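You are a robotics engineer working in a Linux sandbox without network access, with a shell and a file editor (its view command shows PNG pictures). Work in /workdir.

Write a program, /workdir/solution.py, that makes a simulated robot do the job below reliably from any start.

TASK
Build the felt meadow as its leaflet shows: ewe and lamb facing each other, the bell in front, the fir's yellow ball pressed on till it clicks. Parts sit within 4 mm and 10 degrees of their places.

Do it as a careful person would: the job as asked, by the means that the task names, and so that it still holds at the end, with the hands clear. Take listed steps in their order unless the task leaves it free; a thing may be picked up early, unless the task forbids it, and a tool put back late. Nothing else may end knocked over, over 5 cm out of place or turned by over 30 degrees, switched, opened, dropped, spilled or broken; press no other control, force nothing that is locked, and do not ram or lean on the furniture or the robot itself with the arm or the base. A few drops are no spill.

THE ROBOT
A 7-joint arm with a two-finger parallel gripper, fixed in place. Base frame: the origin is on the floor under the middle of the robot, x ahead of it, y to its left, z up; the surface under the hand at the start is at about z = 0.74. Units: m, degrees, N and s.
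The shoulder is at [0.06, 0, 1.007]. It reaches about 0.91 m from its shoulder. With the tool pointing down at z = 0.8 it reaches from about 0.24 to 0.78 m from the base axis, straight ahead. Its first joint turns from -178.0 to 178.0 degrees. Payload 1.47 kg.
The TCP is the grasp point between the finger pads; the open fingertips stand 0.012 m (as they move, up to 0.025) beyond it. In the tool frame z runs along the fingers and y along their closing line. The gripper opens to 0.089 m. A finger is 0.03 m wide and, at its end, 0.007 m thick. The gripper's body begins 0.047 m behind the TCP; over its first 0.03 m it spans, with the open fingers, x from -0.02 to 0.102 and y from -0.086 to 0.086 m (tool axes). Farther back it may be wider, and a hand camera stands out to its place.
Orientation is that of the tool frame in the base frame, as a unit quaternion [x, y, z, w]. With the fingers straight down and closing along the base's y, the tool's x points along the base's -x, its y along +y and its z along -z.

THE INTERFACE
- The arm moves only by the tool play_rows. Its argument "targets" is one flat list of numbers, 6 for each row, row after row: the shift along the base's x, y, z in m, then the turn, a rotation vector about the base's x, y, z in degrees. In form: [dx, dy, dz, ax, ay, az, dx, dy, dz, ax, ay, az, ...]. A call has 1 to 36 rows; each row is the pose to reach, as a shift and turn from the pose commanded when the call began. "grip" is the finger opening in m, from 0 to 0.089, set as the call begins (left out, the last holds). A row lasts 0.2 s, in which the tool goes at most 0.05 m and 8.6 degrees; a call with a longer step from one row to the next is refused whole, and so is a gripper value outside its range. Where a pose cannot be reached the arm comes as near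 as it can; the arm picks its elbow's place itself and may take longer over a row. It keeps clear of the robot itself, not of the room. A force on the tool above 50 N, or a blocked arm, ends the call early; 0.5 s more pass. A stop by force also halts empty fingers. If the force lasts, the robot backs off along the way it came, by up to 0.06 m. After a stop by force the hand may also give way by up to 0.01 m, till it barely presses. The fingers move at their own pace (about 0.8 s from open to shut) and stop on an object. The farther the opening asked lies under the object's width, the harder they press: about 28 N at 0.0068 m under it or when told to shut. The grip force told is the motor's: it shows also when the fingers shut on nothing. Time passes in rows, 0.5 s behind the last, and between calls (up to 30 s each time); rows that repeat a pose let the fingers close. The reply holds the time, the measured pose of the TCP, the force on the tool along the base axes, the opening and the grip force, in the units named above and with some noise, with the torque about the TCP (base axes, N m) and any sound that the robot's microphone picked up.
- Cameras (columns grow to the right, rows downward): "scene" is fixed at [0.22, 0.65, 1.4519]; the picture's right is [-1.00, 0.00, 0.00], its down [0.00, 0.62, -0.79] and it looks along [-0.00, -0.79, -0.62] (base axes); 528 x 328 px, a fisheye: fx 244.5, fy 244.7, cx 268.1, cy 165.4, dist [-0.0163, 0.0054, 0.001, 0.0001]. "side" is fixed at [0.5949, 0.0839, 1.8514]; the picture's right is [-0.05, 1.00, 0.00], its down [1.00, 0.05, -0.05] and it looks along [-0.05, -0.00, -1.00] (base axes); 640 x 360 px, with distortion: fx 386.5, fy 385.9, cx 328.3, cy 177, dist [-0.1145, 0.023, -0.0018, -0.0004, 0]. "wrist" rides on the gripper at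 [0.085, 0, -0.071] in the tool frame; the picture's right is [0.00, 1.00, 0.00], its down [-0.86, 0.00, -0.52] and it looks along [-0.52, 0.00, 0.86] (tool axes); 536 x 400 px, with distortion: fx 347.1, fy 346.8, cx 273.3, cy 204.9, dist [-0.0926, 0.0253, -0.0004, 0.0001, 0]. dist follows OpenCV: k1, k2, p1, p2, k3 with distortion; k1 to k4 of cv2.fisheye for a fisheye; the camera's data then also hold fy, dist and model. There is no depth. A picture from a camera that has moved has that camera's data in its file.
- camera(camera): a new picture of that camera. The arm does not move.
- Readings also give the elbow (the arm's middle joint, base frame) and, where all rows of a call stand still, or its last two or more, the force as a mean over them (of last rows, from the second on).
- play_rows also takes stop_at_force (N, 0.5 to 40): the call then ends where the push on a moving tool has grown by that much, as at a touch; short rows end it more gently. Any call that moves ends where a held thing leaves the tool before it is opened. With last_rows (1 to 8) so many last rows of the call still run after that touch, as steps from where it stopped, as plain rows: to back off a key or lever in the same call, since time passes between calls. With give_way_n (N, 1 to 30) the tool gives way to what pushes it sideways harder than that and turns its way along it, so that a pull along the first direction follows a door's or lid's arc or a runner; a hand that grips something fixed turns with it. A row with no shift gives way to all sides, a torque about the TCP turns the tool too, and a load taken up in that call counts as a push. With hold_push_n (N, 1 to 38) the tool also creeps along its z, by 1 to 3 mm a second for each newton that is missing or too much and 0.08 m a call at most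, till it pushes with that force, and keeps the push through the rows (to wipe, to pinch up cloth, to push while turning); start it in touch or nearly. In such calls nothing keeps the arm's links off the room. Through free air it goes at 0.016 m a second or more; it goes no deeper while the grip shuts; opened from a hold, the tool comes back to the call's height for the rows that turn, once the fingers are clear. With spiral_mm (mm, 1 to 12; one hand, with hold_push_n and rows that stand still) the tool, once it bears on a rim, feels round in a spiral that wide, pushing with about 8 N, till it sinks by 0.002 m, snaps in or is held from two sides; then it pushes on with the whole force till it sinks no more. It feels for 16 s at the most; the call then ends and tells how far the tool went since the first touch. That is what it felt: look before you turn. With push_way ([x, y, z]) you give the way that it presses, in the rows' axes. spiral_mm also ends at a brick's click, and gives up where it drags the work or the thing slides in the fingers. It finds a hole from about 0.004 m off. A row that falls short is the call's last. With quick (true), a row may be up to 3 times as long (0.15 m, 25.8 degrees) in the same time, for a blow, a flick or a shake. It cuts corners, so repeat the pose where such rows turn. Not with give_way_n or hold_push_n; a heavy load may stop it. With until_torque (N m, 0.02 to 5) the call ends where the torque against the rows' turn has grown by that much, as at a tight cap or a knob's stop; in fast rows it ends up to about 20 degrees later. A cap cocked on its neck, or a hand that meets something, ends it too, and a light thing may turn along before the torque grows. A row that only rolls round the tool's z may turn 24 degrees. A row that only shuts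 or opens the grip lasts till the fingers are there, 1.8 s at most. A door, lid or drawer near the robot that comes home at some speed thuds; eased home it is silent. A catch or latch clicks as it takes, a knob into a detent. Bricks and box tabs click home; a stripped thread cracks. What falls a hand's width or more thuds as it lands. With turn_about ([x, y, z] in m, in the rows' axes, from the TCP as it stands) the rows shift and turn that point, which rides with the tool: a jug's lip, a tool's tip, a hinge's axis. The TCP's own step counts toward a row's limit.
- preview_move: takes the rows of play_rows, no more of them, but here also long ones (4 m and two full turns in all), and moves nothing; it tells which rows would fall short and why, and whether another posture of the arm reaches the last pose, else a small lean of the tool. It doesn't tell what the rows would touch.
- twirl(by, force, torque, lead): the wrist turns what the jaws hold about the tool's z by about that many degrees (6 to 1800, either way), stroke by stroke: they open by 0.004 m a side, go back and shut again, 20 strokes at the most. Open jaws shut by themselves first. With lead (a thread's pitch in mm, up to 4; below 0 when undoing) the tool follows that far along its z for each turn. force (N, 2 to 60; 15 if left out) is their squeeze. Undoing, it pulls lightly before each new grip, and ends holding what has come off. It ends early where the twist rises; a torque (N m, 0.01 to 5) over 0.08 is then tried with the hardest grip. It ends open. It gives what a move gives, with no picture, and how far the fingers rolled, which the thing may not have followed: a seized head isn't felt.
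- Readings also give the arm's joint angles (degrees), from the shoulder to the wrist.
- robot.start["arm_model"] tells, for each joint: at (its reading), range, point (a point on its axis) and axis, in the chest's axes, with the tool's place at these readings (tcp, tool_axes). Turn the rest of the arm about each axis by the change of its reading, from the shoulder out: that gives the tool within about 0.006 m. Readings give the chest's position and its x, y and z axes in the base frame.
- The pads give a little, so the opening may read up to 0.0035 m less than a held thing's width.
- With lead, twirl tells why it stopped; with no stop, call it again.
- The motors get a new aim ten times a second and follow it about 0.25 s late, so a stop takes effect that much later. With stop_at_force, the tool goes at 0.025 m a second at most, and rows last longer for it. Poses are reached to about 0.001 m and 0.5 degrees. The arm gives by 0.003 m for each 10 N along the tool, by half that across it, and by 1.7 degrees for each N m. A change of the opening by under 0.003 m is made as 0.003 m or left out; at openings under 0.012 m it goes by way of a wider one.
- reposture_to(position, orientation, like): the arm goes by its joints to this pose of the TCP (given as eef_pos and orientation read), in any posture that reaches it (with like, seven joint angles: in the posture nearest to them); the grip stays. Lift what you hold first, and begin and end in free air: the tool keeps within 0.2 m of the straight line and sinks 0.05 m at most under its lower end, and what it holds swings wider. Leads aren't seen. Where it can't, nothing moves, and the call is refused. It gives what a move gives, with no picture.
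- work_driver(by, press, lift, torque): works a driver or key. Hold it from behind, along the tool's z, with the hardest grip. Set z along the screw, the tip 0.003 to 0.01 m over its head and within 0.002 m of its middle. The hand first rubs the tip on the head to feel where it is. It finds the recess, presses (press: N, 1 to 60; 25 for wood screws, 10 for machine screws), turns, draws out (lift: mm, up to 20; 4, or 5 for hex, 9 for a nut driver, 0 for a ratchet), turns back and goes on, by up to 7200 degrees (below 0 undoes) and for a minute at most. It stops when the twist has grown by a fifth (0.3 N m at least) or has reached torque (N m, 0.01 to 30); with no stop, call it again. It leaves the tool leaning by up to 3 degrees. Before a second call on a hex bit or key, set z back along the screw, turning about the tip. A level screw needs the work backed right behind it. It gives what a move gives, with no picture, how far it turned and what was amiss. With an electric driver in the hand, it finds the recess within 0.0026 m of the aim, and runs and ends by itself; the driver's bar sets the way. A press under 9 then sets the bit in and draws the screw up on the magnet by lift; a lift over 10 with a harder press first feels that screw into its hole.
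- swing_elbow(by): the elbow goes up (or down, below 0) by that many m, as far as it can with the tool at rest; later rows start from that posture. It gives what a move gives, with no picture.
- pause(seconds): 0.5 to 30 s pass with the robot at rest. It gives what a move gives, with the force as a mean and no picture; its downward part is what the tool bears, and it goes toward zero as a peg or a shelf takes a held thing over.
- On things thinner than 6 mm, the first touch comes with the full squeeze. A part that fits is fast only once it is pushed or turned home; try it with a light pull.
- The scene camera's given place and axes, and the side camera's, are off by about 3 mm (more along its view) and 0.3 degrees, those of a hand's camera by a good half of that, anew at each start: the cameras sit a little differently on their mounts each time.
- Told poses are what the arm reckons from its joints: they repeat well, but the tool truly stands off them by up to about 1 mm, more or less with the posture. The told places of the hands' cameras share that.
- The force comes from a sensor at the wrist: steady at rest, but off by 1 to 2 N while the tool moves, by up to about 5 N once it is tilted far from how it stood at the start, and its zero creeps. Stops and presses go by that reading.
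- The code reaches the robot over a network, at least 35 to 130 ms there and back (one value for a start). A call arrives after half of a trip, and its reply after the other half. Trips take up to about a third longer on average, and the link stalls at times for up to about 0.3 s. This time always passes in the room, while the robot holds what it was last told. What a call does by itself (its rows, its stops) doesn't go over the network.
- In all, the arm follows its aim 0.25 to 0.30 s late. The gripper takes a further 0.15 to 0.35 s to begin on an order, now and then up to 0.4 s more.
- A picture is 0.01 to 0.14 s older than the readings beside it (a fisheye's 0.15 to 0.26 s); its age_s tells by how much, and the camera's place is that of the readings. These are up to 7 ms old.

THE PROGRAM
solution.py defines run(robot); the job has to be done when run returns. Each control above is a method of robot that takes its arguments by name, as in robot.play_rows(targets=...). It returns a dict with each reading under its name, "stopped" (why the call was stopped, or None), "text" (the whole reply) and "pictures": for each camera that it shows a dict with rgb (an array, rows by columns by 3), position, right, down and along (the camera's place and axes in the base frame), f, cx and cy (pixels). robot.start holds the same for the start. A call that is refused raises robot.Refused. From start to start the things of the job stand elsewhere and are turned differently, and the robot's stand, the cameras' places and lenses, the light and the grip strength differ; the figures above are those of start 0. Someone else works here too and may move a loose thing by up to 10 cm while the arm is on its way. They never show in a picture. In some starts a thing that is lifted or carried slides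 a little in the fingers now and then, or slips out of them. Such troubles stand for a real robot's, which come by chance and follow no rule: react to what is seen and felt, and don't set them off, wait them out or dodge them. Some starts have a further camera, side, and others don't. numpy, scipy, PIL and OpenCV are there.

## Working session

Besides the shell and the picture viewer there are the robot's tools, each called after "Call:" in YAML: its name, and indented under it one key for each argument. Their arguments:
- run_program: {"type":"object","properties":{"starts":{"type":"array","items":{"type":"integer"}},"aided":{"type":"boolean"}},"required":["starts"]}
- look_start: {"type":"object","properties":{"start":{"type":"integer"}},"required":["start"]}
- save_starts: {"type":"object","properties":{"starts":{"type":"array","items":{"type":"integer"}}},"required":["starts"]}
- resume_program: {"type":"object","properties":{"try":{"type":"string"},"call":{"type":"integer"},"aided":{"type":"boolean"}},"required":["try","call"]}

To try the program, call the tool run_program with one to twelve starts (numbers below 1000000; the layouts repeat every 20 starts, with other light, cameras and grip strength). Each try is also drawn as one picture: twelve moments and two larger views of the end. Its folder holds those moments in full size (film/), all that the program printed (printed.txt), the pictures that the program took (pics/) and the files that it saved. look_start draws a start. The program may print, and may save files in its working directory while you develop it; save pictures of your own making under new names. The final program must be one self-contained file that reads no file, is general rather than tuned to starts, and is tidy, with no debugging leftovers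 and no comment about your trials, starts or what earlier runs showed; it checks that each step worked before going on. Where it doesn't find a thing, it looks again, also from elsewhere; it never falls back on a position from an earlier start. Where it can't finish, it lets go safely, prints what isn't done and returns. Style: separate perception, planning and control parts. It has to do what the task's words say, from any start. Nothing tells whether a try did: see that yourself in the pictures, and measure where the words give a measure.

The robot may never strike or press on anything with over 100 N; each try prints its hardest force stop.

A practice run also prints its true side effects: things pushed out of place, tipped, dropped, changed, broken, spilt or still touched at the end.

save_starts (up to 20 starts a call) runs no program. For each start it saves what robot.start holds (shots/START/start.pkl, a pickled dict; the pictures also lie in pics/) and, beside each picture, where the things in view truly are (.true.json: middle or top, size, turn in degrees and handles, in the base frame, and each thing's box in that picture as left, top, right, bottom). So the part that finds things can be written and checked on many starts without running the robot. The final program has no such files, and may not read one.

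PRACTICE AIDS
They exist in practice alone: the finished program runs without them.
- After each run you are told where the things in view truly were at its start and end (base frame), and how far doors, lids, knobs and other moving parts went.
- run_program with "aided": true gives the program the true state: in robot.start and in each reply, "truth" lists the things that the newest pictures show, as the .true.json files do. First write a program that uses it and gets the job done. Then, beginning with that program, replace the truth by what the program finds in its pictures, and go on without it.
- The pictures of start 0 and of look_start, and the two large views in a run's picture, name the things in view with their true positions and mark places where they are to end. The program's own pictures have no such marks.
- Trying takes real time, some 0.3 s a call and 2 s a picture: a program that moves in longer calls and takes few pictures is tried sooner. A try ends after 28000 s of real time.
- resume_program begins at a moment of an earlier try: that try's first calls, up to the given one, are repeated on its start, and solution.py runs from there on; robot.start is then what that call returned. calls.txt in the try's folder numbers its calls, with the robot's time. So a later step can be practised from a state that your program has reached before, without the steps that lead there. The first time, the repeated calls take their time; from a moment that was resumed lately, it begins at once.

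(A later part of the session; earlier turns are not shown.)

View /workdir/tmp/a.png

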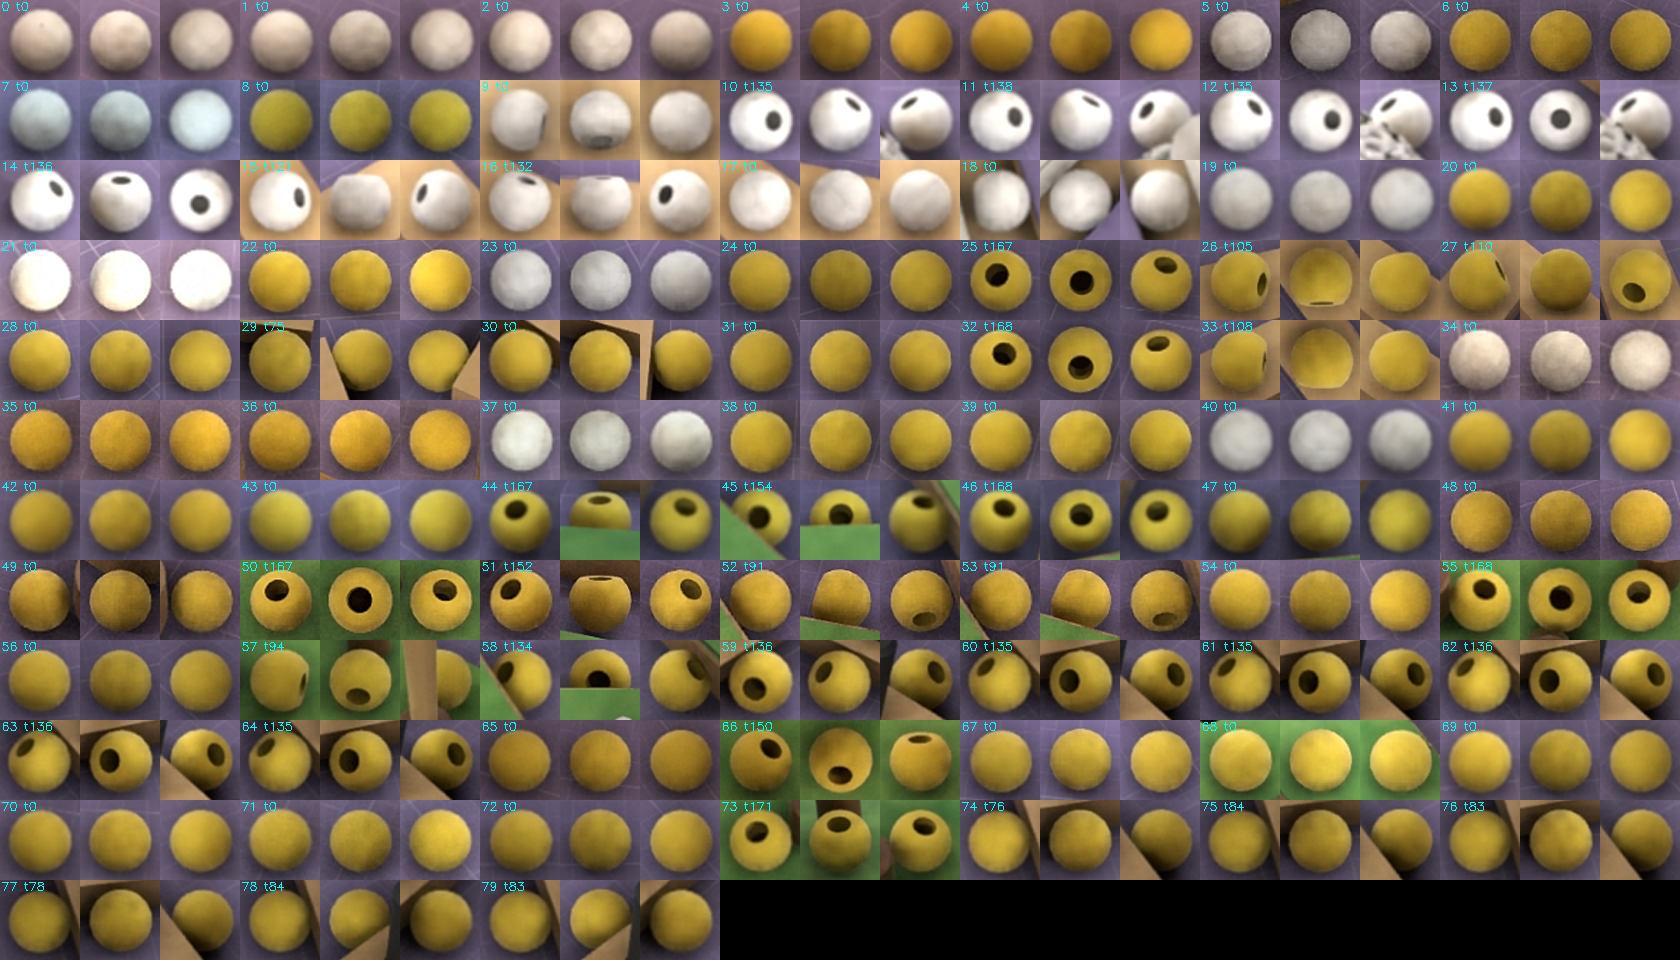

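```bash
cd /workdir && ls && wc -l src/* && cat mk.sh && cat src/00_head.py src/10_parts.py
```

```text
data
dev
mk.sh
pics
runs
shots
solution.py
src
start0
tmp
   77 src/00_head.py
  291 src/10_parts.py
  537 src/20_vision.py
  135 src/25_scene.py
  378 src/30_plan.py
  122 src/40_arm.py
  431 src/50_job.py
 1971 total
#!/bin/bash
# mk.sh final | mk.sh [seat list] [cap]
cd /workdir; if [ "$1" = final ]; then cat src/*.py > solution.py; else cat src/*.py dev/trace.py > solution.py; [ -n "$1" ] && sed -i "s/^_ONLY = None/_ONLY = $1/" solution.py; [ -n "$2" ] && sed -i "s/^_CAP = 1600/_CAP = $2/" solution.py; fi; python -c "exec(open('solution.py').read())" && wc -l solution.py
"""Builds the felt meadow: ewe, lamb and fir on the green slab.

Lengths are in mm and angles in degrees; a pose is a 4 x 4 matrix in the robot's base frame.
The file has five sections: the parts, perception, planning, control and the job itself.
"""
from contextlib import suppress
from dataclasses import dataclass, field
from functools import lru_cache
from itertools import product

import cv2
import numpy as np
from scipy import ndimage
from scipy.spatial import ConvexHull
from scipy.spatial.transform import Rotation

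UP = np.array([0.0, 0.0, 1.0])


class Trouble(Exception):
    """A step did not go as planned; the job looks again and goes on from what it sees."""


def pose(at=(0, 0, 0), rot=np.eye(3)):
    """One pose, or a stack of them."""
    out = np.zeros(np.broadcast_shapes(np.shape(at)[:-1], rot.shape[:-2]) + (4, 4))
    out[..., :3, :3], out[..., :3, 3], out[..., 3, 3] = rot, at, 1
    return out


def turn(axis, degrees):
    return Rotation.from_rotvec(np.multiply.outer(np.radians(degrees), axis)).as_matrix()


def carry(by, points):
    """The points, moved by a pose."""
    return np.asarray(points, float) @ by[:3, :3].T + by[:3, 3]


def shifted(start, by):
    return pose(start[..., :3, 3] + by, start[..., :3, :3])


def raised(start, by):
    return shifted(start, np.multiply.outer(by, UP))


def inverse(of):
    return np.linalg.inv(of)


def unit(vector):
    return vector / np.maximum(np.linalg.norm(vector, axis=-1, keepdims=True), 1e-9)


def wrap(degrees):
    return (degrees + 180) % 360 - 180


def heading(vector):
    return np.degrees(np.arctan2(vector[..., 1], vector[..., 0]))


def angle_between(a, b):
    return np.degrees(np.arccos(np.clip((unit(a) * unit(b)).sum(-1), -1, 1)))


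def gap(a, b):
    """The distance between two poses' origins."""
    return float(np.linalg.norm(a[:3, 3] - b[:3, 3]))


def swing(a, b):
    """The turn from one pose to another, as a rotation vector."""
    return Rotation.from_matrix(b[..., :3, :3] @ np.swapaxes(a[..., :3, :3], -1, -2)).as_rotvec(degrees=True)


# ---------------------------------------------------------------------------------------------
# The parts: what they look like, where they may be held and where the leaflet puts them.
# A part's origin is the middle of its underside; z is up and x is the way an animal faces.
# ---------------------------------------------------------------------------------------------

TABLE_TOP, MAT_TOP, SLAB_HEIGHT = 740.0, 749.0, 23.0
HOLE_DEPTH = 13.0


def oval(size, at, power=(2.0, 2.0), taper=0.0, steps=16):
    """Points on a superellipsoid, cut off flat at the part's underside."""
    u, v = np.meshgrid(np.linspace(-np.pi / 2, np.pi / 2, steps // 2 + 1),
                       np.linspace(0, 2 * np.pi, steps, endpoint=False))
    ray = np.stack([np.sin(u), np.cos(u) * np.cos(v), np.cos(u) * np.sin(v)], -1).reshape(-1, 3)
    along, around = power
    girth = (abs(ray[:, 1:]) ** around).sum(1) ** (along / around)
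    points = ray * (abs(ray[:, :1]) ** along + girth[:, None]) ** (-1 / along)
    points[:, 1] *= 1 - taper * points[:, 0]
    return np.maximum(points * size + at, [-np.inf, -np.inf, 0])


def lathe(profile, at=(0, 0), steps=32):
    """Points on a round body from its (radius, height) profile."""
    angle = np.linspace(0, 2 * np.pi, steps, endpoint=False)
    return np.vstack([np.c_[at[0] + r * np.cos(angle), at[1] + r * np.sin(angle), np.full(steps, z)]
                      for r, z in profile])


def square(profile, at=(0, 0)):
    """Points on a square post from its (half width, height) profile."""
    return np.array([[at[0] + i * w, at[1] + j * w, z] for w, z in profile for i in (-1, 1) for j in (-1, 1)])


def box(xs, ys, zs):
    return np.array(list(product(xs, ys, zs)), float)


class Piece:
    """A convex piece of a part. One that faces a way is a flat mark on the part, such as a hole."""

    def __init__(self, points, colours, faces=None, weight=1.0):
        self.colours, self.weight = tuple(colours.split()), weight
        self.faces = None if faces is None else np.array(faces, float)
        if faces is not None:
            points = np.vstack([points, points - 0.1 * self.faces])
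        self.hull = ConvexHull(points)
        self.corners = points[self.hull.vertices]
        self.planes = np.unique(self.hull.equations.round(6), axis=0)
        self.middle = (points.min(0) + points.max(0)) / 2
        self.radius = np.linalg.norm(points - self.middle, axis=1).max()

    def entry(self, start, way, grown=0.0):
        """How far along its way each ray enters the piece; infinite where it misses."""
        start, way = np.broadcast_arrays(start, way)
        out = np.full(len(way), np.inf)
        near = np.linalg.norm(np.cross(self.middle - start, way), axis=1) < self.radius + 2 * grown
        slope = way[near] @ self.planes[:, :3].T + 1e-12
        reach = (grown - self.planes[:, 3] - start[near] @ self.planes[:, :3].T) / slope
        first, last = np.where(slope < 0, reach, -np.inf).max(1), np.where(slope > 0, reach, np.inf).min(1)
        out[near] = np.where(first < last, first, np.inf)
        return out

    def covers(self, points):
        return (points @ self.planes[:, :3].T + self.planes[:, 3]).max(1) < (0.0 if self.faces is None else 0.5)

    def dots(self, count):
        """Points spread over the surface, their normals, and the area that each stands for."""
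        triangles = self.hull.points[self.hull.simplices]
        areas = np.linalg.norm(np.cross(*(triangles[:, 1:] - triangles[:, :1]).transpose(1, 0, 2)), axis=1) / 2
        order = np.lexsort((heading(triangles.mean(1)), (triangles.mean(1)[:, 2] / 3).round()))
        chosen = order[np.searchsorted(np.cumsum(areas[order]), (np.arange(count) + 0.5) / count * areas.sum())]
        mix = np.random.default_rng(0).dirichlet([1, 1, 1], count)
        return (np.einsum("nk,nkd->nd", mix, triangles[chosen]), self.hull.equations[chosen, :3],
                np.full(count, areas.sum() / count))


@dataclass(eq=False)
class Hold:
    """A way to grip a part: where the pads meet it and how wide it is there."""
    at: tuple
    width: float
    bites: tuple                # how far the fingertips may reach past that place, best first
    ways: tuple = ()            # headings of the closing line in the part; any, if none is given
    rolls: tuple = (0,)         # how far the closing line may slope
    shut: float = 0.0           # the opening to ask for: a firm grip would squash a soft part and its hole


@dataclass(eq=False)
class Part:
    name: str
    pieces: list
    holds: list = field(default_factory=list)
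    round: bool = False
    reversible: bool = False    # the same when turned over
    paint: object = None        # gives the colours of a point on the first piece, where they vary

    def __post_init__(self):
        self.corners = np.vstack([piece.corners for piece in self.pieces])
        self.middle = self.pieces[0].middle
        self.radius = np.linalg.norm(self.corners - self.middle, axis=1).max()
        self.height = self.corners[:, 2].max()
        self.colours = self.pieces[0].colours
        dots, self.palette = [], []
        for piece in self.pieces:
            points, normals, areas = piece.dots(360 if piece is self.pieces[0] else 50)
            bare = np.ones(len(points), bool) if piece.faces is None else normals @ piece.faces > 0.9
            for other in self.pieces:
                if other is not piece and piece.faces is None:
                    bare &= ~other.covers(points)
            for point, normal, area in zip(points[bare], normals[bare], areas[bare]):
                painted = self.paint and piece is self.pieces[0]
                colours = tuple(self.paint(point).split()) if painted else piece.colours
                if colours not in self.palette:
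                    self.palette.append(colours)
                dots.append([*point, *normal, area * piece.weight, self.palette.index(colours)])
        dots = np.array(dots, np.float32)
        self.dots, self.normals, self.areas, self.shades = dots[:, :3], dots[:, 3:6], dots[:, 6], dots[:, 7].astype(int)


def four(half_x, half_y, at=(0, 0)):
    return [(at[0] + i * half_x, at[1] + j * half_y) for i in (-1, 1) for j in (-1, 1)]


def hole(radius, z, at=(0, 0), faces=1, weight=2.0):
    return Piece(lathe([(radius, z)], at, 24), "shade dark", (0, 0, faces), weight)


def socket(z, at=(0, 0), faces=1):
    return Piece(square([(4.1, z)], at), "shade dark brown wood", (0, 0, faces), 2.0)


def leg(name, colour, radius, length, width, bite):
    profile = [(radius - 1.8, 0), (radius, 1.8), (radius, length - 1.8), (radius - 1.8, length)]
    return Part(name, [Piece(lathe(profile, steps=20), colour)],
                [Hold((0, 0, length - 7), width, (bite, 7, 4))], round=True, reversible=True)


def neck(x, seat, top, half):
    return Piece(square([(half, seat), (half, top - 0.8), (half - 0.8, top)], (x, 0)), "wood", weight=4.0)


def head(name, size, power, taper, level, ear, eye, colour, curls, width):
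    pieces = [Piece(oval(size, (0, 0, level), power, taper, 28), f"{colour} {curls}"), socket(0, (-8.8, 0), -1)]
    for side in (-1, 1):
        pieces.append(Piece(oval((4.6, 8.5, 2.5), np.multiply(ear, (1, side, 1))), colour, weight=1.5))
        pieces.append(Piece(oval((1.6, 1.6, 1.6), np.multiply(eye, (1, side, 1)), steps=10), "white", weight=3.0))

    def paint(point):
        if point[2] > 1.75 * level and -14 < point[0] < -4:
            return curls
        return f"{colour} {curls}" if point[2] > 1.4 * level and point[0] < 4 else colour

    cheeks = Hold((-1, 0, level), width, (9, 5), (90, -90))
    ends = Hold((0, 0, level), 2 * size[0], (8, 5), (0, 180))
    brow = Hold((3, 0, level + 2), width - 0.7, (7, 4), (90, -90))
    ears = Hold((ear[0], 0, ear[2]), 2 * (ear[1] + 8.7), (7,), (90, -90))
    return Part(name, pieces, [cheeks, ends, brow, ears], paint=paint)


def tier(name, rim, top, width):
    profile = [(rim - 1.2, 0), (rim, 1.5), (rim - 0.4, 7), (top, 20)]
    return Part(name, [Piece(lathe(profile, steps=40), "fir"), hole(4.1, 20), hole(4.1, 0, faces=-1)],
                [Hold((0, 0, 5.5), width, (4, 2.5))], round=True)


def ball(name, colour, radius, level, flat, bore, shut):
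    """A felt ball, which is flat round the hole that it stands on."""
    arc = np.radians(np.linspace(-32, 90, 12))
    profile = [(flat, 0), *zip(radius * np.cos(arc), level + radius * np.sin(arc))]
    return Part(name, [Piece(lathe(profile), colour), hole(bore, 0, faces=-1)],
                [Hold((0, 0, level), 2 * radius, (level - 1.5, 3.5, 1.5), shut=shut)], round=True)


EWE_AT, LAMB_AT, FIR_AT = (-90, 20), (35, -40), (112, 35)
EWE_HOLES, LAMB_HOLES = four(23, 13.5, EWE_AT), four(17.48, 10.26, LAMB_AT)
SLAB_HOLES = np.array(EWE_HOLES + LAMB_HOLES + [FIR_AT])
SLAB = Part("slab", [Piece(np.vstack([lathe([(22, 22.5), (22, SLAB_HEIGHT)], at, 16) for at in four(135, 55)]), "grass", weight=0.3),
                     Piece(box((-160, 160), (-80, 80), (0, 22)), "grass wood brown", weight=0)]
            + [hole(radius, SLAB_HEIGHT, at) for radius, at in zip([5.5] * 4 + [4.6] * 4 + [5.0], SLAB_HOLES)])
BLACK_LEG = leg("black leg", "dark", 5.25, 52, 10.8, 11)
BROWN_LEG = leg("brown leg", "brown", 4.4, 42, 9.2, 8)
EWE = Part("ewe's body",
           [Piece(oval((46.4, 28, 27.1), (0, 0, 25.4), (3.18, 3.17), steps=32), "white"), neck(27, 52.6, 71.5, 3.76),
            Piece(lathe([(2.55, 49.3), (2.55, 58.1), (1.8, 58.9)], (-34.2, 0), 12), "wood", weight=4.0),
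            Piece(lathe([(10.1, 43), (10.1, 52.6)], (27, 0), 16), "white")]
           + [hole(5.8, 0, at, -1) for at in four(23, 13.5)],
           [Hold((0, 0, 25.4), 52.4, (13, 8), (90, -90), (0, 6, -6))])
LAMB = Part("lamb's body",
            [Piece(oval((35.7, 21.3, 20.3), (0, 0, 19.7), (3.04, 3.31), steps=32), "beige"), neck(20.5, 39.9, 51.7, 3.6),
             Piece(oval((5.5, 4.5, 7.8), (-35.5, 0, 26.6)), "beige", weight=2.0),
             Piece(lathe([(10.6, 31), (10.6, 39.9)], (20.5, 0), 16), "beige")]
            + [hole(4.9, 0, at, -1) for at in four(17.48, 10.26)],
            [Hold((0, 0, 19.7), 40.0, (11, 7), (90, -90), (0, 6, -6))])
EWE_HEAD = head("ewe's head", (21.9, 13.0, 14.9), (2.53, 2.64), 0.11, 13.2, (-12, 18.5, 19.4), (6.15, 11.0, 18.7),
                "dark", "white", 26.8)
LAMB_HEAD = head("lamb's head", (19.0, 11.4, 13.65), (2.49, 2.45), 0.12, 11.8, (-12, 16.6, 17), (6, 9.9, 17),
                 "brown", "beige", 22.8)
COLLAR = Part("collar", [Piece(lathe([(12.6, 0), (13.8, 1.4), (13.8, 6.6), (12.6, 8)]), "red"), socket(8), socket(0, faces=-1),
                         Piece(oval((3.3, 3.3, 3.3), (17.7, 0, 4)), "yellow cloth wood", weight=4.0)],
              [Hold((0, 0, 5), 24.0, (4.5, 3), (90, -90))], reversible=True)
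POMPOM = ball("tail pompom", "white", 9.1, 6.3, 5.0, 2.8, 14.3)
BALL = ball("yellow ball", "yellow cloth", 11.0, 7.8, 6.5, 4.2, 20.2)
BALLS = (POMPOM, BALL)
TIERS = [tier("largest tier", 29.35, 14.8, 57.2), tier("large tier", 24.85, 13.1, 48.4),
         tier("small tier", 20.35, 11.1, 38.8), tier("smallest tier", 15.75, 8.9, 30.4)]
TRUNK = Part("trunk", [Piece(lathe([(2.4, 0), (4.04, 1.65), (4.04, 125.35), (2.4, 127)], steps=16), "wood"),
                       Piece(lathe([(8.7, 14.4), (8.7, 34.6)], steps=20), "brown")],
             [Hold((0, 0, 105), 8.0, (18, 8, 4))], round=True)

# The purple board on which the kit is laid out, with its racks for the legs and two stands.
BOARD = Part("board", [Piece(box((-360, 360), (-170, 170), (0, 9)), "mat"),
                       Piece(box((-175, -15), (-124, -96), (9, 23)), "wood"),
                       Piece(box((15, 175), (-124, -96), (9, 23)), "wood"),
                       Piece(box((216, 244), (-54, -26), (9, 26)), "wood"),
                       Piece(lathe([(9, 9), (9, 16)], (-225, 25)), "wood", weight=0)])
STANDS = {BLACK_LEG: [pose((x, -110, 13)) for x in (-161, -117, -73, -29)],
          BROWN_LEG: [pose((x, -110, 13)) for x in (29, 73, 117, 161)],
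          TRUNK: [pose((230, -40, 13))],
          COLLAR: [pose((-225, 25, 16), turn(UP, 10))]}
CRADLE = (-73, -110, 21)        # the underside of a ball that lies on a hole of the rack


@dataclass(eq=False)
class Seat:
    """A place that the leaflet gives to a part."""
    part: Part
    base: Part
    at: np.ndarray              # the part's pose on its base
    depth: float                # how far it sinks after it first meets the base
    enough: float               # how far in it must be before it may be let go
    mouth: tuple = (0, 0, 0)    # the point of the part that meets the base


SEATS = [
    *(Seat(BLACK_LEG, SLAB, pose((*at, SLAB_HEIGHT - HOLE_DEPTH)), HOLE_DEPTH, 6) for at in EWE_HOLES),
    *(Seat(BROWN_LEG, SLAB, pose((*at, SLAB_HEIGHT - HOLE_DEPTH)), HOLE_DEPTH, 6) for at in LAMB_HOLES),
    Seat(EWE, SLAB, pose((*EWE_AT, 53)), 9, 6),
    Seat(LAMB, SLAB, pose((*LAMB_AT, 43), turn(UP, 180)), 9, 6),
    Seat(POMPOM, EWE, pose((-34.2, 0, 50.2)), 8.7, 5.5),
    Seat(COLLAR, EWE, pose((27, 0, 52.6)), 18.9, 10),
    Seat(EWE_HEAD, EWE, pose((35.8, 0, 60.6)), 10.9, 7, (-8.8, 0, 0)),
    Seat(LAMB_HEAD, LAMB, pose((29.3, 0, 39.9)), 11.8, 7, (-8.8, 0, 0)),
    Seat(TRUNK, SLAB, pose((*FIR_AT, SLAB_HEIGHT - HOLE_DEPTH)), HOLE_DEPTH, 9),
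    *(Seat(part, TRUNK, pose((0, 0, z)), 127 - z, 10) for part, z in zip(TIERS, (36.5, 56.5, 76.5, 96.5))),
    Seat(BALL, TRUNK, pose((0, 0, 116.6)), 10.4, 6),
]

# The hand, in the tool frame.
CAMERA_AT = np.array([85.0, 0.0, -70.7])
CAMERA_DIP = 58.85
CAMERA = pose(CAMERA_AT, turn([0, 1.0, 0], CAMERA_DIP - 90) @ turn(UP, 90))
WIDEST = 88.0
PAD = 15.5                      # half the width of a finger


def fingertip(opening):
    """How far the fingertips stand beyond the TCP; they swing forward as they close."""
    return np.sqrt(55.0 ** 2 - (opening / 2 - 8.935) ** 2) - 30.04


def fingers(opening):
    """The corner points of each finger's end, its root and its link to the palm."""
    y, z = opening / 2, fingertip(opening)
    end = np.vstack([box((-12, 12), (y, y + 7), (z,)), box((-PAD, PAD), (y, y + 7.5), (z - 2,)),
                     box((-PAD, PAD), (y, y + 15), (z - 38,))])
    root = np.vstack([box((-PAD, PAD), (y, y + 15), (z - 38,)), box((-17, 17), (y + 4, y + 29), (z - 58,))])
    link = np.vstack([box((-19, 19), (y + 4, y + 41.5), (z - 58, z - 70)), box((-19, 19), (14, 66), (-85,))])
    return [points * (1, side, 1) for side in (-1, 1) for points in (end, root, link)]


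def finger_edges(opening):
    """The straight edges of a fingertip that the camera sees against the bench."""
    edges = [((-14, 0, -22), (-14, 0, -5)), ((-10, 0, -1.65), (10, 0, -1.65)),
             ((13.6, 3.2, 0.25), (13.6, 6, 0.25)), ((15, 7.7, -4), (15, 7.7, -14))]
    return np.add(edges, (0, opening / 2, fingertip(opening)))


# The rest of the hand: palm, knuckles, camera, cable box, body and wrist.
HAND = [box((-20, 20), (-45, 45), (-47, -85)), box((-25, 25), (-66, 66), (-75, -130)),
        box((20, 108), (-24, 24), (-58, -100)), box((-62, -40), (-30, 30), (-88, -130)),
        lathe([(42, -77), (42, -190)], steps=12), lathe([(50, -190), (50, -350)], steps=12)]


def furniture(x, y):
    """The heights of what stands round the board, in its frame: leaflet, laundry, cabinet and wall."""
    leaflet = np.where(abs(x) < 260, np.clip((y - 194) / 0.6, 0, 290), 0)
    laundry = np.clip(1.2 * (-418 - x), 0, 95)
    walls = (x > 405) & (y > 140) | (x > 472) & (y > -80) | (y > 390)
    return TABLE_TOP + np.maximum(leaflet, laundry) + 2000 * walls
```

```bash
cd /workdir && cat src/40_arm.py
```

```text
# ---------------------------------------------------------------------------------------------
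# Control: the arm's moves and what it feels.
# ---------------------------------------------------------------------------------------------

class Dropped(Trouble):
    """What the hand held has slipped out."""


class Short(Trouble):
    """The arm has not reached the pose that it was told."""


class Arm:
    def __init__(self, robot):
        self.robot = robot
        self.clicked = False        # whether a click has been heard since the last part was taken
        self._read(robot.start)
        self.aim = self.pose        # the pose that the arm was last told to hold

    def _read(self, reply):
        self.pose = pose(1000 * np.array(reply["eef_pos"]), Rotation.from_quat(reply["orientation"]).as_matrix())
        self.force = np.array(reply.get("mean force", reply["force"]))
        self.opening, self.squeeze = 1000 * reply["grip_width"], reply["gripper_force"]
        self.last_joint, self.elbow = reply["joint angles"][6], 1000 * np.array(reply["elbow"])
        self.clicked |= any(word in reply.get("text", "").partition("heard")[2] for word in ("snap", "click"))

    @property
    def state(self):
        """The aim as (x, y, z, wrist, lean, roll), with the wrist's angle on the side where the joint is."""
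        state = state_of(self.aim)
        state[3] = self.last_joint + wrap(state[3] - self.last_joint)
        return state

    @property
    def wound_up(self):
        """Whether the elbow has sunk to one side, or the wrist's joints have turned against each other."""
        reach = flange(self.pose)
        swivel = angle_between(np.cross(reach, self.elbow - SHOULDER), np.cross(reach, UP))
        return swivel > 62 or abs(wrap(self.last_joint - hand_angles(self.pose)[0])) > 70

    def unwind(self, home):
        """Goes by the joints to the home pose, with the elbow up and the wrist straight."""
        if self.pose[2, 3] < home[2, 3] - 90:
            raise Trouble("the hand is too low for the arm to unwind")
        try:
            self._read(self.robot.reposture_to(position=(home[:3, 3] / 1000).tolist(),
                                               orientation=Rotation.from_matrix(home[:3, :3]).as_quat().tolist(),
                                               like=[float(heading(home[:3, 3] - SHOULDER)), -10, 0, 115, 0, 70, 0]))
        except self.robot.Refused as refusal:
            raise Trouble(f"the arm does not unwind: {refusal}") from None
        self.aim = home if self._off(home) < 1.5 else self.pose

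    def play(self, poses, opening=None, **options):
        """Goes through the poses, one a row; tells whether a touch that was asked for ended the move."""
        if opening is not None:
            options["grip"] = float(opening) / 1000
        for first in range(0, len(poses), 36):
            rows, start = np.array(poses[first:first + 36]), self.aim
            shifts = (rows[:, :3, 3] - start[:3, 3]) / 1000
            try:
                reply = self.robot.play_rows(targets=np.c_[shifts, swing(start, rows)].ravel().tolist(), **options)
            except self.robot.Refused as refusal:
                raise Trouble(f"a move was refused: {refusal}") from None
            self._read(reply)
            self.aim, stopped = rows[-1], reply["stopped"]
            if stopped and "as much as was asked" in stopped:
                way = unit(shifts[-1])
                self.aim = pose(start[:3, 3] + way * (way @ (self.pose[:3, 3] - start[:3, 3])), self.pose[:3, :3])
                return True
            if stopped:
                self.aim = self.pose
                raise (Dropped if "left the tool" in stopped else Trouble)(stopped)
        return False

    def _off(self, goal):
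        """How far the hand is from a pose; a degree counts as 1.5 mm."""
        return max(gap(self.pose, goal), 1.5 * np.linalg.norm(swing(self.pose, goal)))

    def travel(self, rows, opening=None):
        """Goes through free air and checks that it arrived."""
        self.play(rows + rows[-1:], opening)
        if self._off(rows[-1]) > 1.5:
            self.aim = self.pose
        if self._off(rows[-1]) > 6:
            raise Short("the arm falls short")

    def line(self, goal, step):
        return straight(self.state, state_of(goal), step)

    def slide(self, by, step=15):
        """Shifts the hand in a straight line, or as near to it as the arm reaches."""
        self.travel(self.line(within_reach(shifted(self.aim, by)), step))

    def feel(self, goal, force, step=5):
        """Goes toward a pose in a straight line; tells whether it touched something on the way."""
        return self.play(self.line(goal, step) + [goal], stop_at_force=force)

    def settle(self, goal):
        """Makes up for what is missing of a pose that the hand has all but reached."""
        for _ in range(3):
            if self._off(goal) > 0.65:
                self.aim = self.pose
                self.play([goal, goal])

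    def rest(self, at=None):
        """Stands still at a pose close by, and gives the force there."""
        self.play(3 * [self.aim if at is None else at])
        return self.force

    def grip(self, opening):
        self.play([self.aim], opening)

    def holds(self, hold):
        """Whether the fingers press on something that is about as wide as it should be."""
        if hold.shut and self.squeeze < 0.5:
            self.rest()
        return -6 < self.opening - hold.width < 3 and self.squeeze > (0.3 if hold.shut else 5)

    def picture(self):
        return self.robot.camera(camera="wrist")["pictures"]["wrist"]
```

```bash
cd /workdir && cat src/50_job.py
```

```text
# ---------------------------------------------------------------------------------------------
# The job: survey the bench, then put each part in its seat in the leaflet's order.
# ---------------------------------------------------------------------------------------------

TRIES = 10                      # for each seat
HOPS = [(0, 0, 0)] + [(radius * np.cos(angle), radius * np.sin(angle), 0) for radius, count in ((1.1, 5), (2.2, 9))
                      for angle in np.linspace(0, 2 * np.pi, count, endpoint=False)]


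class Job:
    def __init__(self, robot):
        self.arm, self.scene = Arm(robot), Scene()
        self.held = self.hold = None        # the part in the hand, posed in the tool frame, and how it is held
        self.done = set()                   # the seats that have been checked

    # Moving and looking

    @property
    def load(self):
        """The corners of what the hand holds, in the tool frame."""
        return carry(self.held.pose, self.held.part.corners) if self.held else np.zeros((0, 3))

    @property
    def ahead(self):
        """The yaw with which the camera looks across the board toward the robot's side."""
        return heading(-self.scene.board.pose[:3, 1])

    def go(self, goal, opening=None):
        """Takes the hand and its load to a pose; the fingers close in free air before, and open after."""
        arm, space = self.arm, Space(self.scene.relief())
        change = 0 if opening is None else opening - arm.opening
        if change < -3:
            lack = 8 - min(space.headroom(arm.aim[None], size)[0][0] for size in (arm.opening, opening))
            if lack > 0:
                arm.slide(UP * min(lack, 160), 30)
            arm.grip(opening)
        if arm.wound_up:
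            self.unwind(space)
        try:
            arm.travel(plan_route(space, arm.state, goal, arm.opening, self.load))
        except Short:
            self.unwind(space)
            arm.travel(plan_route(space, arm.state, goal, arm.opening, self.load))
        if change > 3:
            arm.grip(opening)

    def unwind(self, space):
        """The arm picks its postures itself and can wind itself up; it is set right high over the board."""
        arm, home = self.arm, home_pose(self.scene.board)
        with suppress(Short):
            arm.travel(plan_route(space, arm.state, home, arm.opening, self.load))
        arm.unwind(home)

    def look(self):
        return View(self.arm.picture(), self.arm.pose, self.arm.opening, self.scene.tone, self.scene.mount)

    def look_at(self, target, yaws, dip, distance):
        tool = plan_view(Space(self.scene.relief()), target, np.array(yaws), dip, distance, self.load)
        self.go(tool, None if self.held else WIDEST)
        view = self.look()
        if self.held:
            view.clear &= ~view.shadow([carry(view.tool, self.load)], 5)
        return view

    def look_again(self, target, views):
        """Adds a close view of a point from a side that none of these views has."""
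        taken = np.array([heading(-view.tool[:3, 0]) for view in views] or [heading(-self.arm.aim[:3, 0])])
        apart = 65 if len(taken) == 1 else 125
        yaws = np.r_[taken + apart, taken - apart]
        fresh = [yaw for yaw in yaws if abs(wrap(yaw - taken)).min() > 0.7 * apart]
        views.append(self.look_at(target, fresh or yaws, 58, 175))

    # The survey

    def find_board(self):
        """Looks down from high up, in a fan round the robot, till the whole board has been seen."""
        arm, scene, views = self.arm, self.scene, []
        arm.slide(UP * max(1100 - arm.aim[2, 3], 1), ROW_SHIFT)
        for bearing in (20, 50, -10, 80, -40, 110, -70):
            target = SHOULDER * (1, 1, 0) + turn(UP, bearing) @ (490, 0, MAT_TOP)
            arm.travel(arm.line(view_pose(target, bearing + 180, 92, 570), ROW_SHIFT), WIDEST)
            picture = arm.picture()
            scene.tone = board_tone(picture["rgb"]) if scene.tone is None else scene.tone
            if scene.tone is not None:
                views.append(View(picture, arm.pose, arm.opening, scene.tone, scene.mount))
                found = rectangle(views, "mat", MAT_TOP)
                if found and abs(np.array(found[1]) - np.ptp(BOARD.corners, axis=0)[:2]).max() < 20:
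                    facing = 180 * (carry(inverse(found[0]), SHOULDER)[1] > 0)
                    return scene.lay_out(Thing(BOARD, found[0] @ pose((0, 0, TABLE_TOP - MAT_TOP), turn(UP, facing))))
        raise Trouble("the board is not to be seen")

    def scan(self, aside, height):
        """Pictures of the whole board from above."""
        spots = [carry(self.scene.board.pose, (x, -10, MAT_TOP - TABLE_TOP)) for x in (-340, -170, 0, 170, 320)]
        if gap(pose(spots[-1]), self.arm.pose) < gap(pose(spots[0]), self.arm.pose):
            spots.reverse()
        return [self.look_at(spot, [self.ahead + aside], 90, height) for spot in spots]

    def round_the_slab(self, dip, distance):
        """Pictures of the slab from three sides."""
        middle = raised(self.scene.slab.pose, SLAB_HEIGHT)[:3, 3]
        return [self.look_at(middle, [self.ahead + aside], dip + more, distance) for aside, more in ((-75, 0), (0, 12), (75, 0))]

    def survey(self):
        """Measures the camera's mount, the board and the slab; gives the pictures."""
        scene = self.scene
        for aside in (0, 40, -40):
            views = self.scan(aside, 380)
            if scene.slab is None:
                scene.mount = calibrate(views)
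            board, slab = flat_thing(BOARD, views, TABLE_TOP), flat_thing(SLAB, views, MAT_TOP, scene.slab)
            if board and slab:
                break
        else:
            raise Trouble("the slab is not to be seen")
        if scene.slab:
            scene.move(scene.slab, slab.pose)
        scene.lay_out(board, slab)
        close = self.round_the_slab(70, 300)
        scene.move(slab, refine(slab, close, scene.things, (2, 2, 0.01, 0.01, 0.01, 1), (4, 3, 2)).pose)
        return views + close

    def search(self, seat):
        """The loose part for a seat, or None if it turns out to sit there.
        A missing part is looked for where it last was, and then everywhere."""
        scene, part = self.scene, seat.part
        if scene.lacks(part) and part in scene.last_seen:
            spot = np.r_[scene.last_seen.pop(part)[:2], MAT_TOP]
            near_seat = np.linalg.norm((spot - (scene.base(seat).pose @ seat.at)[:3, 3])[:2]) < 30
            if near_seat and self.inspect(seat) is not None:
                return None
            scene.spot(part, [self.look_at(spot, [heading(SHOULDER - spot) + aside], 78, 290) for aside in (-50, 50)])
        for aside, height in ((0, 330), (60, 300), (-60, 300)):
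            if not scene.loose(part) or scene.lacks(part) and not aside:
                scene.spot(part, self.scan(aside, height))
        if scene.loose(part):
            return scene.loose(part)[0]
        if self.inspect(seat) is None:
            raise Trouble(f"the {part.name} is not to be seen")
        return None

    # Taking a part

    def choose(self, thing, seat, variety):
        """A grasp and a parking target: none if the part can go straight to its seat,
        else a free spot where a part that lies tipped or hemmed in is set down first."""
        space = Space(self.scene.relief(thing))
        direct = [seat_target(seat, self.scene.base(seat))]
        parking = list(parking_targets(space.relief, thing))
        slender = thing.part in (BLACK_LEG, BROWN_LEG, TRUNK)
        targets = direct + parking if slender or thing.tilt < 8 else parking[:1] + direct * (thing.tilt < 35) + parking[1:]
        for target in targets:
            grasp = plan_grasp(space, thing, target, self.arm.state[3], variety)
            if grasp:
                return grasp, None if target in direct else target
        return None, None

    def hover(self, thing, grasp, above):
        """Brings the open fingers over a thing."""
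        top = carry(thing.pose, thing.part.corners)[:, 2].max()
        self.go(within_reach(raised(grasp.tool, above + max(top - grasp.tool[2, 3], 0))), grasp.opening)

    def approach(self, thing, seat, variety):
        """Measures a thing from the side and from right above, and from more sides while there is doubt."""
        scene, views = self.scene, []
        grasp, parking = self.choose(thing, seat, variety)
        if not (grasp and scene.on_stand(thing)):
            yaw = heading(-grasp.tool[:3, 0] if grasp else SHOULDER - thing.middle)
            views.append(self.look_at(thing.middle, [yaw + 70, yaw - 70], 62, 170))
            scene.update(thing, views)
            grasp, parking = self.choose(thing, seat, variety)
        for look in range(3):
            if grasp and look == 0:
                self.hover(thing, grasp, 45)
                views.append(self.look())
            else:
                self.look_again(thing.middle, views)
            sure = scene.update(thing, views)
            grasp, parking = self.choose(thing, seat, variety)
            if sure and grasp:
                break
        if grasp is None:
            raise Trouble(f"there is no way to grip the {thing.part.name}")
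        return grasp, parking

    def take(self, thing, grasp):
        arm, hold = self.arm, grasp.hold
        self.hover(thing, grasp, 30)
        if arm.feel(raised(grasp.tool, 25), 4) or arm.feel(raised(grasp.tool, 3), 4):
            raise Trouble(f"the fingers met something at the {thing.part.name}")
        arm.settle(raised(grasp.tool, 3))
        if arm.feel(grasp.tool, 3, 1.5):
            arm.slide(UP * 0.7)
        arm.grip(hold.shut)
        if not arm.holds(hold):
            arm.grip(grasp.opening)
            raise Trouble(f"the grip on the {thing.part.name} is not as planned")
        held = inverse(arm.pose) @ grasp.tool @ grasp.held
        held[1, 3] -= carry(held, hold.at)[1]
        self.scene.forget(thing)
        self.held, self.hold, arm.clicked = Thing(thing.part, held), hold, False
        arm.slide(UP * 18, 6)

    # Putting it down

    def placing(self, target, stickiness):
        space = Space(self.scene.relief())
        return plan_placing(space, self.held.pose, self.hold.width, target, self.arm.state[3], stickiness)

    def release(self, opening):
        thing = Thing(self.held.part, self.arm.pose @ self.held.pose)
        self.arm.grip(opening)
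        self.held = None
        self.scene.things.append(thing)
        return thing

    def park(self, targets):
        """Sets down what the hand holds on a free spot."""
        arm = self.arm
        placing = next(filter(None, (self.placing(target, 200) for target in targets)), None)
        if placing is None:
            raise Trouble(f"there is no way to set the {self.held.part.name} down")
        tool = raised(placing.goal @ inverse(self.held.pose), placing.short)
        self.go(raised(tool, 20))
        arm.feel(raised(tool, 0 if placing.short else -3), 3, 2.5)
        self.release(placing.opening)
        arm.slide(UP * 20)

    def sight(self, seat):
        """Hovers over a seat and measures both it and the part in the hand; tells whether the seat is there."""
        arm, scene, held = self.arm, self.scene, self.held
        base = scene.base(seat)
        placing = self.placing(seat_target(seat, base), 200)
        if placing is None:
            raise Trouble(f"the {held.part.name} does not reach its seat as it is held")
        mouth = carry(base.pose @ seat.at, np.add(seat.mouth, UP * seat.depth))
        hover = raised(placing.goal @ inverse(held.pose), seat.depth + 35)
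        self.go(within_reach(sighting(hover, self.load, mouth)))
        if not arm.holds(self.hold):
            raise Trouble(f"the {held.part.name} is not in the hand as planned")
        view = self.look()
        fitted = scene.fit_held(Thing(held.part, arm.pose @ held.pose), self.hold, view)
        held.pose = inverse(arm.pose) @ fitted.pose
        return scene.fit_base(seat, view, fitted)

    def line_up(self, entry, axis):
        """Brings the part in the hand to just above its seat."""
        arm = self.arm
        if arm.feel(within_reach(shifted(entry, axis * 15)), 5):
            raise Trouble(f"something is in the way of the {self.held.part.name}")
        if not arm.feel(shifted(entry, axis * 4), 4):
            arm.settle(shifted(entry, axis * 4))

    def ease_on(self, seat, placing):
        """Lowers the lightly held ball over the trunk, step by step; tells whether it met nothing.
        A leaning trunk gives way only toward upright, so the ball is aimed a little to that side."""
        arm, axis = self.arm, self.scene.base(seat).pose[:3, 2]
        entry = shifted(placing.goal @ inverse(self.held.pose), axis * seat.depth - 0.3 * TRUNK.height * axis * (1, 1, 0))
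        self.line_up(entry, axis)
        idle = arm.rest()
        for depth in np.minimum((1, 2, 3, 4, 5.5, 8), seat.depth - placing.short):
            if (arm.rest(shifted(entry, -axis * depth)) - idle) @ axis > 0.6:
                arm.slide(axis * (15 + depth), 5)
                return False
        return True

    def insert(self, seat, placing):
        """Lowers the part into its seat, trying all round where it sits on the rim; tells whether it went in."""
        arm, axis = self.arm, self.scene.base(seat).pose[:3, 2]
        entry = shifted(placing.goal @ inverse(self.held.pose), axis * seat.depth)
        travel, sunk = seat.depth - placing.short, 0.0
        self.line_up(entry, axis)
        for hop in HOPS:
            start = shifted(entry, hop)
            if any(hop):
                lifted = shifted(arm.aim, axis * max(2.5 + sunk, 2.5))
                arm.play(arm.line(lifted, 4) + [lifted] + 2 * [shifted(start, axis * max(2.5, 2.5 - sunk))])
            for force in (3, 6):
                arm.feel(shifted(start, -axis * (travel + (0 if placing.short else 6))), force, 2)
                sunk = (entry[:3, 3] - arm.pose[:3, 3]) @ axis
                if sunk > travel - 1.5:
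                    break
            if sunk > seat.enough:
                return True
        arm.slide(axis * (15 + max(sunk, 0)))
        return False

    def put(self, seat):
        for _ in range(3):
            if not self.sight(seat):
                self.survey()
                if not self.sight(seat):
                    raise Trouble(f"the {seat.base.name} is not where it was")
            placing = self.placing(seat_target(seat, self.scene.base(seat)), 10)
            if placing and (self.ease_on if seat.part is BALL else self.insert)(seat, placing):
                self.scene.seated[seat] = self.release(placing.opening)
                return self.arm.slide(UP * 20)
        raise Trouble(f"the {seat.part.name} does not go in")

    # Checking and pressing home

    def inspect(self, seat):
        """How much too high a part stands in its seat, seen from up to three sides; None if it is not there."""
        views, middle = [], carry(self.scene.base(seat).pose @ seat.at, seat.part.middle)
        for _ in range(3):
            self.look_again(middle, views)
            high = self.scene.fit_seated(seat, views)
            if high is not None and high < 2.8:
                break
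        return high

    def press(self, seat, most):
        """Presses a part down with the shut fingertips, till it clicks or the force is this much."""
        arm, thing = self.arm, self.scene.seated[seat]
        axis = self.scene.base(seat).pose[:3, 2]
        top = carry(thing.pose, np.add(seat.mouth, UP * thing.part.height))
        rots = np.array([hand_turn(heading(SHOULDER - top) + aside, lean) for aside, lean in product((0, -40, 40), range(0, -21, -4))])
        tools = pose(top - rots[..., 2] * fingertip(0), rots)
        tool = tools[reach_costs(tools, 10).argmin()]
        self.go(within_reach(raised(tool, 25)), 0)
        arm.feel(raised(tool, 4), 4)
        arm.settle(raised(tool, 4))
        idle, clicked = arm.force, arm.clicked
        arm.feel(shifted(tool, -axis * 14), 3, 1.5)
        for _ in range(30):
            off = tool[:3, 3] - arm.pose[:3, 3]
            if arm.clicked > clicked or (arm.force - idle) @ axis > most or off @ axis > 16:
                break
            arm.play(2 * [shifted(arm.aim, 0.7 * (off - axis * (off @ axis)) - 1.6 * axis)])
        arm.play([shifted(arm.aim, axis * rise) for rise in (8, 16, 24)])
        arm.aim = arm.pose

    def confirm(self, seat):
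        """Checks that a part sits in its seat, and presses it home if it has to be."""
        for presses in range(4):
            high = self.inspect(seat)
            if high is None or seat.part in TIERS and high > 6:
                break
            silent = seat.part is BALL and not self.arm.clicked and presses < 2
            if not silent and (high < 2.8 or seat.part in TIERS or presses > 1 and high < 3.8):
                return self.done.add(seat)
            self.press(seat, 42 if seat.part is BALL else 8)
        self.scene.forget(self.scene.seated[seat])
        raise Trouble(f"the {seat.part.name} does not sit in its place")

    def review(self):
        """Looks the whole meadow over; seats that seem amiss have to be checked again."""
        views = self.round_the_slab(58, 330)
        for seat in SEATS:
            if seat.part not in (BLACK_LEG, BROWN_LEG, TRUNK, *TIERS):
                high = self.scene.fit_seated(seat, views)
                if high is None or high > 3.5:
                    self.done.discard(seat)

    # The whole

    def step(self, seat, variety):
        """Takes a part to its seat and checks it there, or only sets it down so that it can be gripped anew."""
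        thing = None if seat in self.scene.seated else self.search(seat)
        if thing:
            grasp, parking = self.approach(thing, seat, variety)
            self.take(thing, grasp)
            if parking:
                return self.park([parking])
            self.put(seat)
        self.confirm(seat)

    def free_the_hand(self, trouble):
        """After a trouble: backs off, and sets down what the hand still holds."""
        arm = self.arm
        for last_resort in (False, False, True):
            if self.held and (isinstance(trouble, Dropped) or arm.opening < 3):
                self.scene.last_seen[self.held.part], self.held = arm.pose[:3, 3], None
            try:
                if self.held and last_resort:
                    arm.feel(raised(arm.aim, TABLE_TOP - arm.aim[2, 3]), 3)
                    self.release(min(self.hold.width + 10, WIDEST))
                arm.slide(UP * 25)
                if self.held:
                    self.park(parking_targets(self.scene.relief(), Thing(self.held.part, arm.pose @ self.held.pose)))
                return
            except Trouble as another:
                trouble = another

    def persist(self, action):
        """Does something that only looks, with up to three tries."""
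        for _ in range(2):
            try:
                return action()
            except Trouble as trouble:
                print(f"Trouble while looking: {trouble}")
                self.free_the_hand(trouble)
        return action()

    def fill(self, seat):
        """Works on a seat till its part sits there."""
        failures = 0
        for _ in range(TRIES):
            try:
                self.step(seat, failures)
            except Trouble as trouble:
                print(f"Trouble with the {seat.part.name}: {trouble}")
                failures += 1
                self.free_the_hand(trouble)
            if seat not in self.missing():
                return
        raise Trouble(f"the {seat.part.name} could not be put in its place")

    def missing(self):
        return [seat for seat in SEATS if seat not in self.done or seat not in self.scene.seated]

    def build(self):
        self.persist(self.find_board)
        self.scene.take_stock(self.persist(self.survey))
        for review in (True, False):
            while self.missing():
                self.done &= set(self.scene.seated)
                self.fill(self.missing()[0])
            if review:
                self.persist(self.review)
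        self.arm.slide(UP * 60, 30)


def run(robot):
    job = Job(robot)
    try:
        job.build()
    except Trouble as trouble:
        print(f"Stopped: {trouble}")
    missing = [seat.part.name for seat in job.missing()]
    print("Not done: " + ", ".join(missing) if missing else "The meadow is built.")
```

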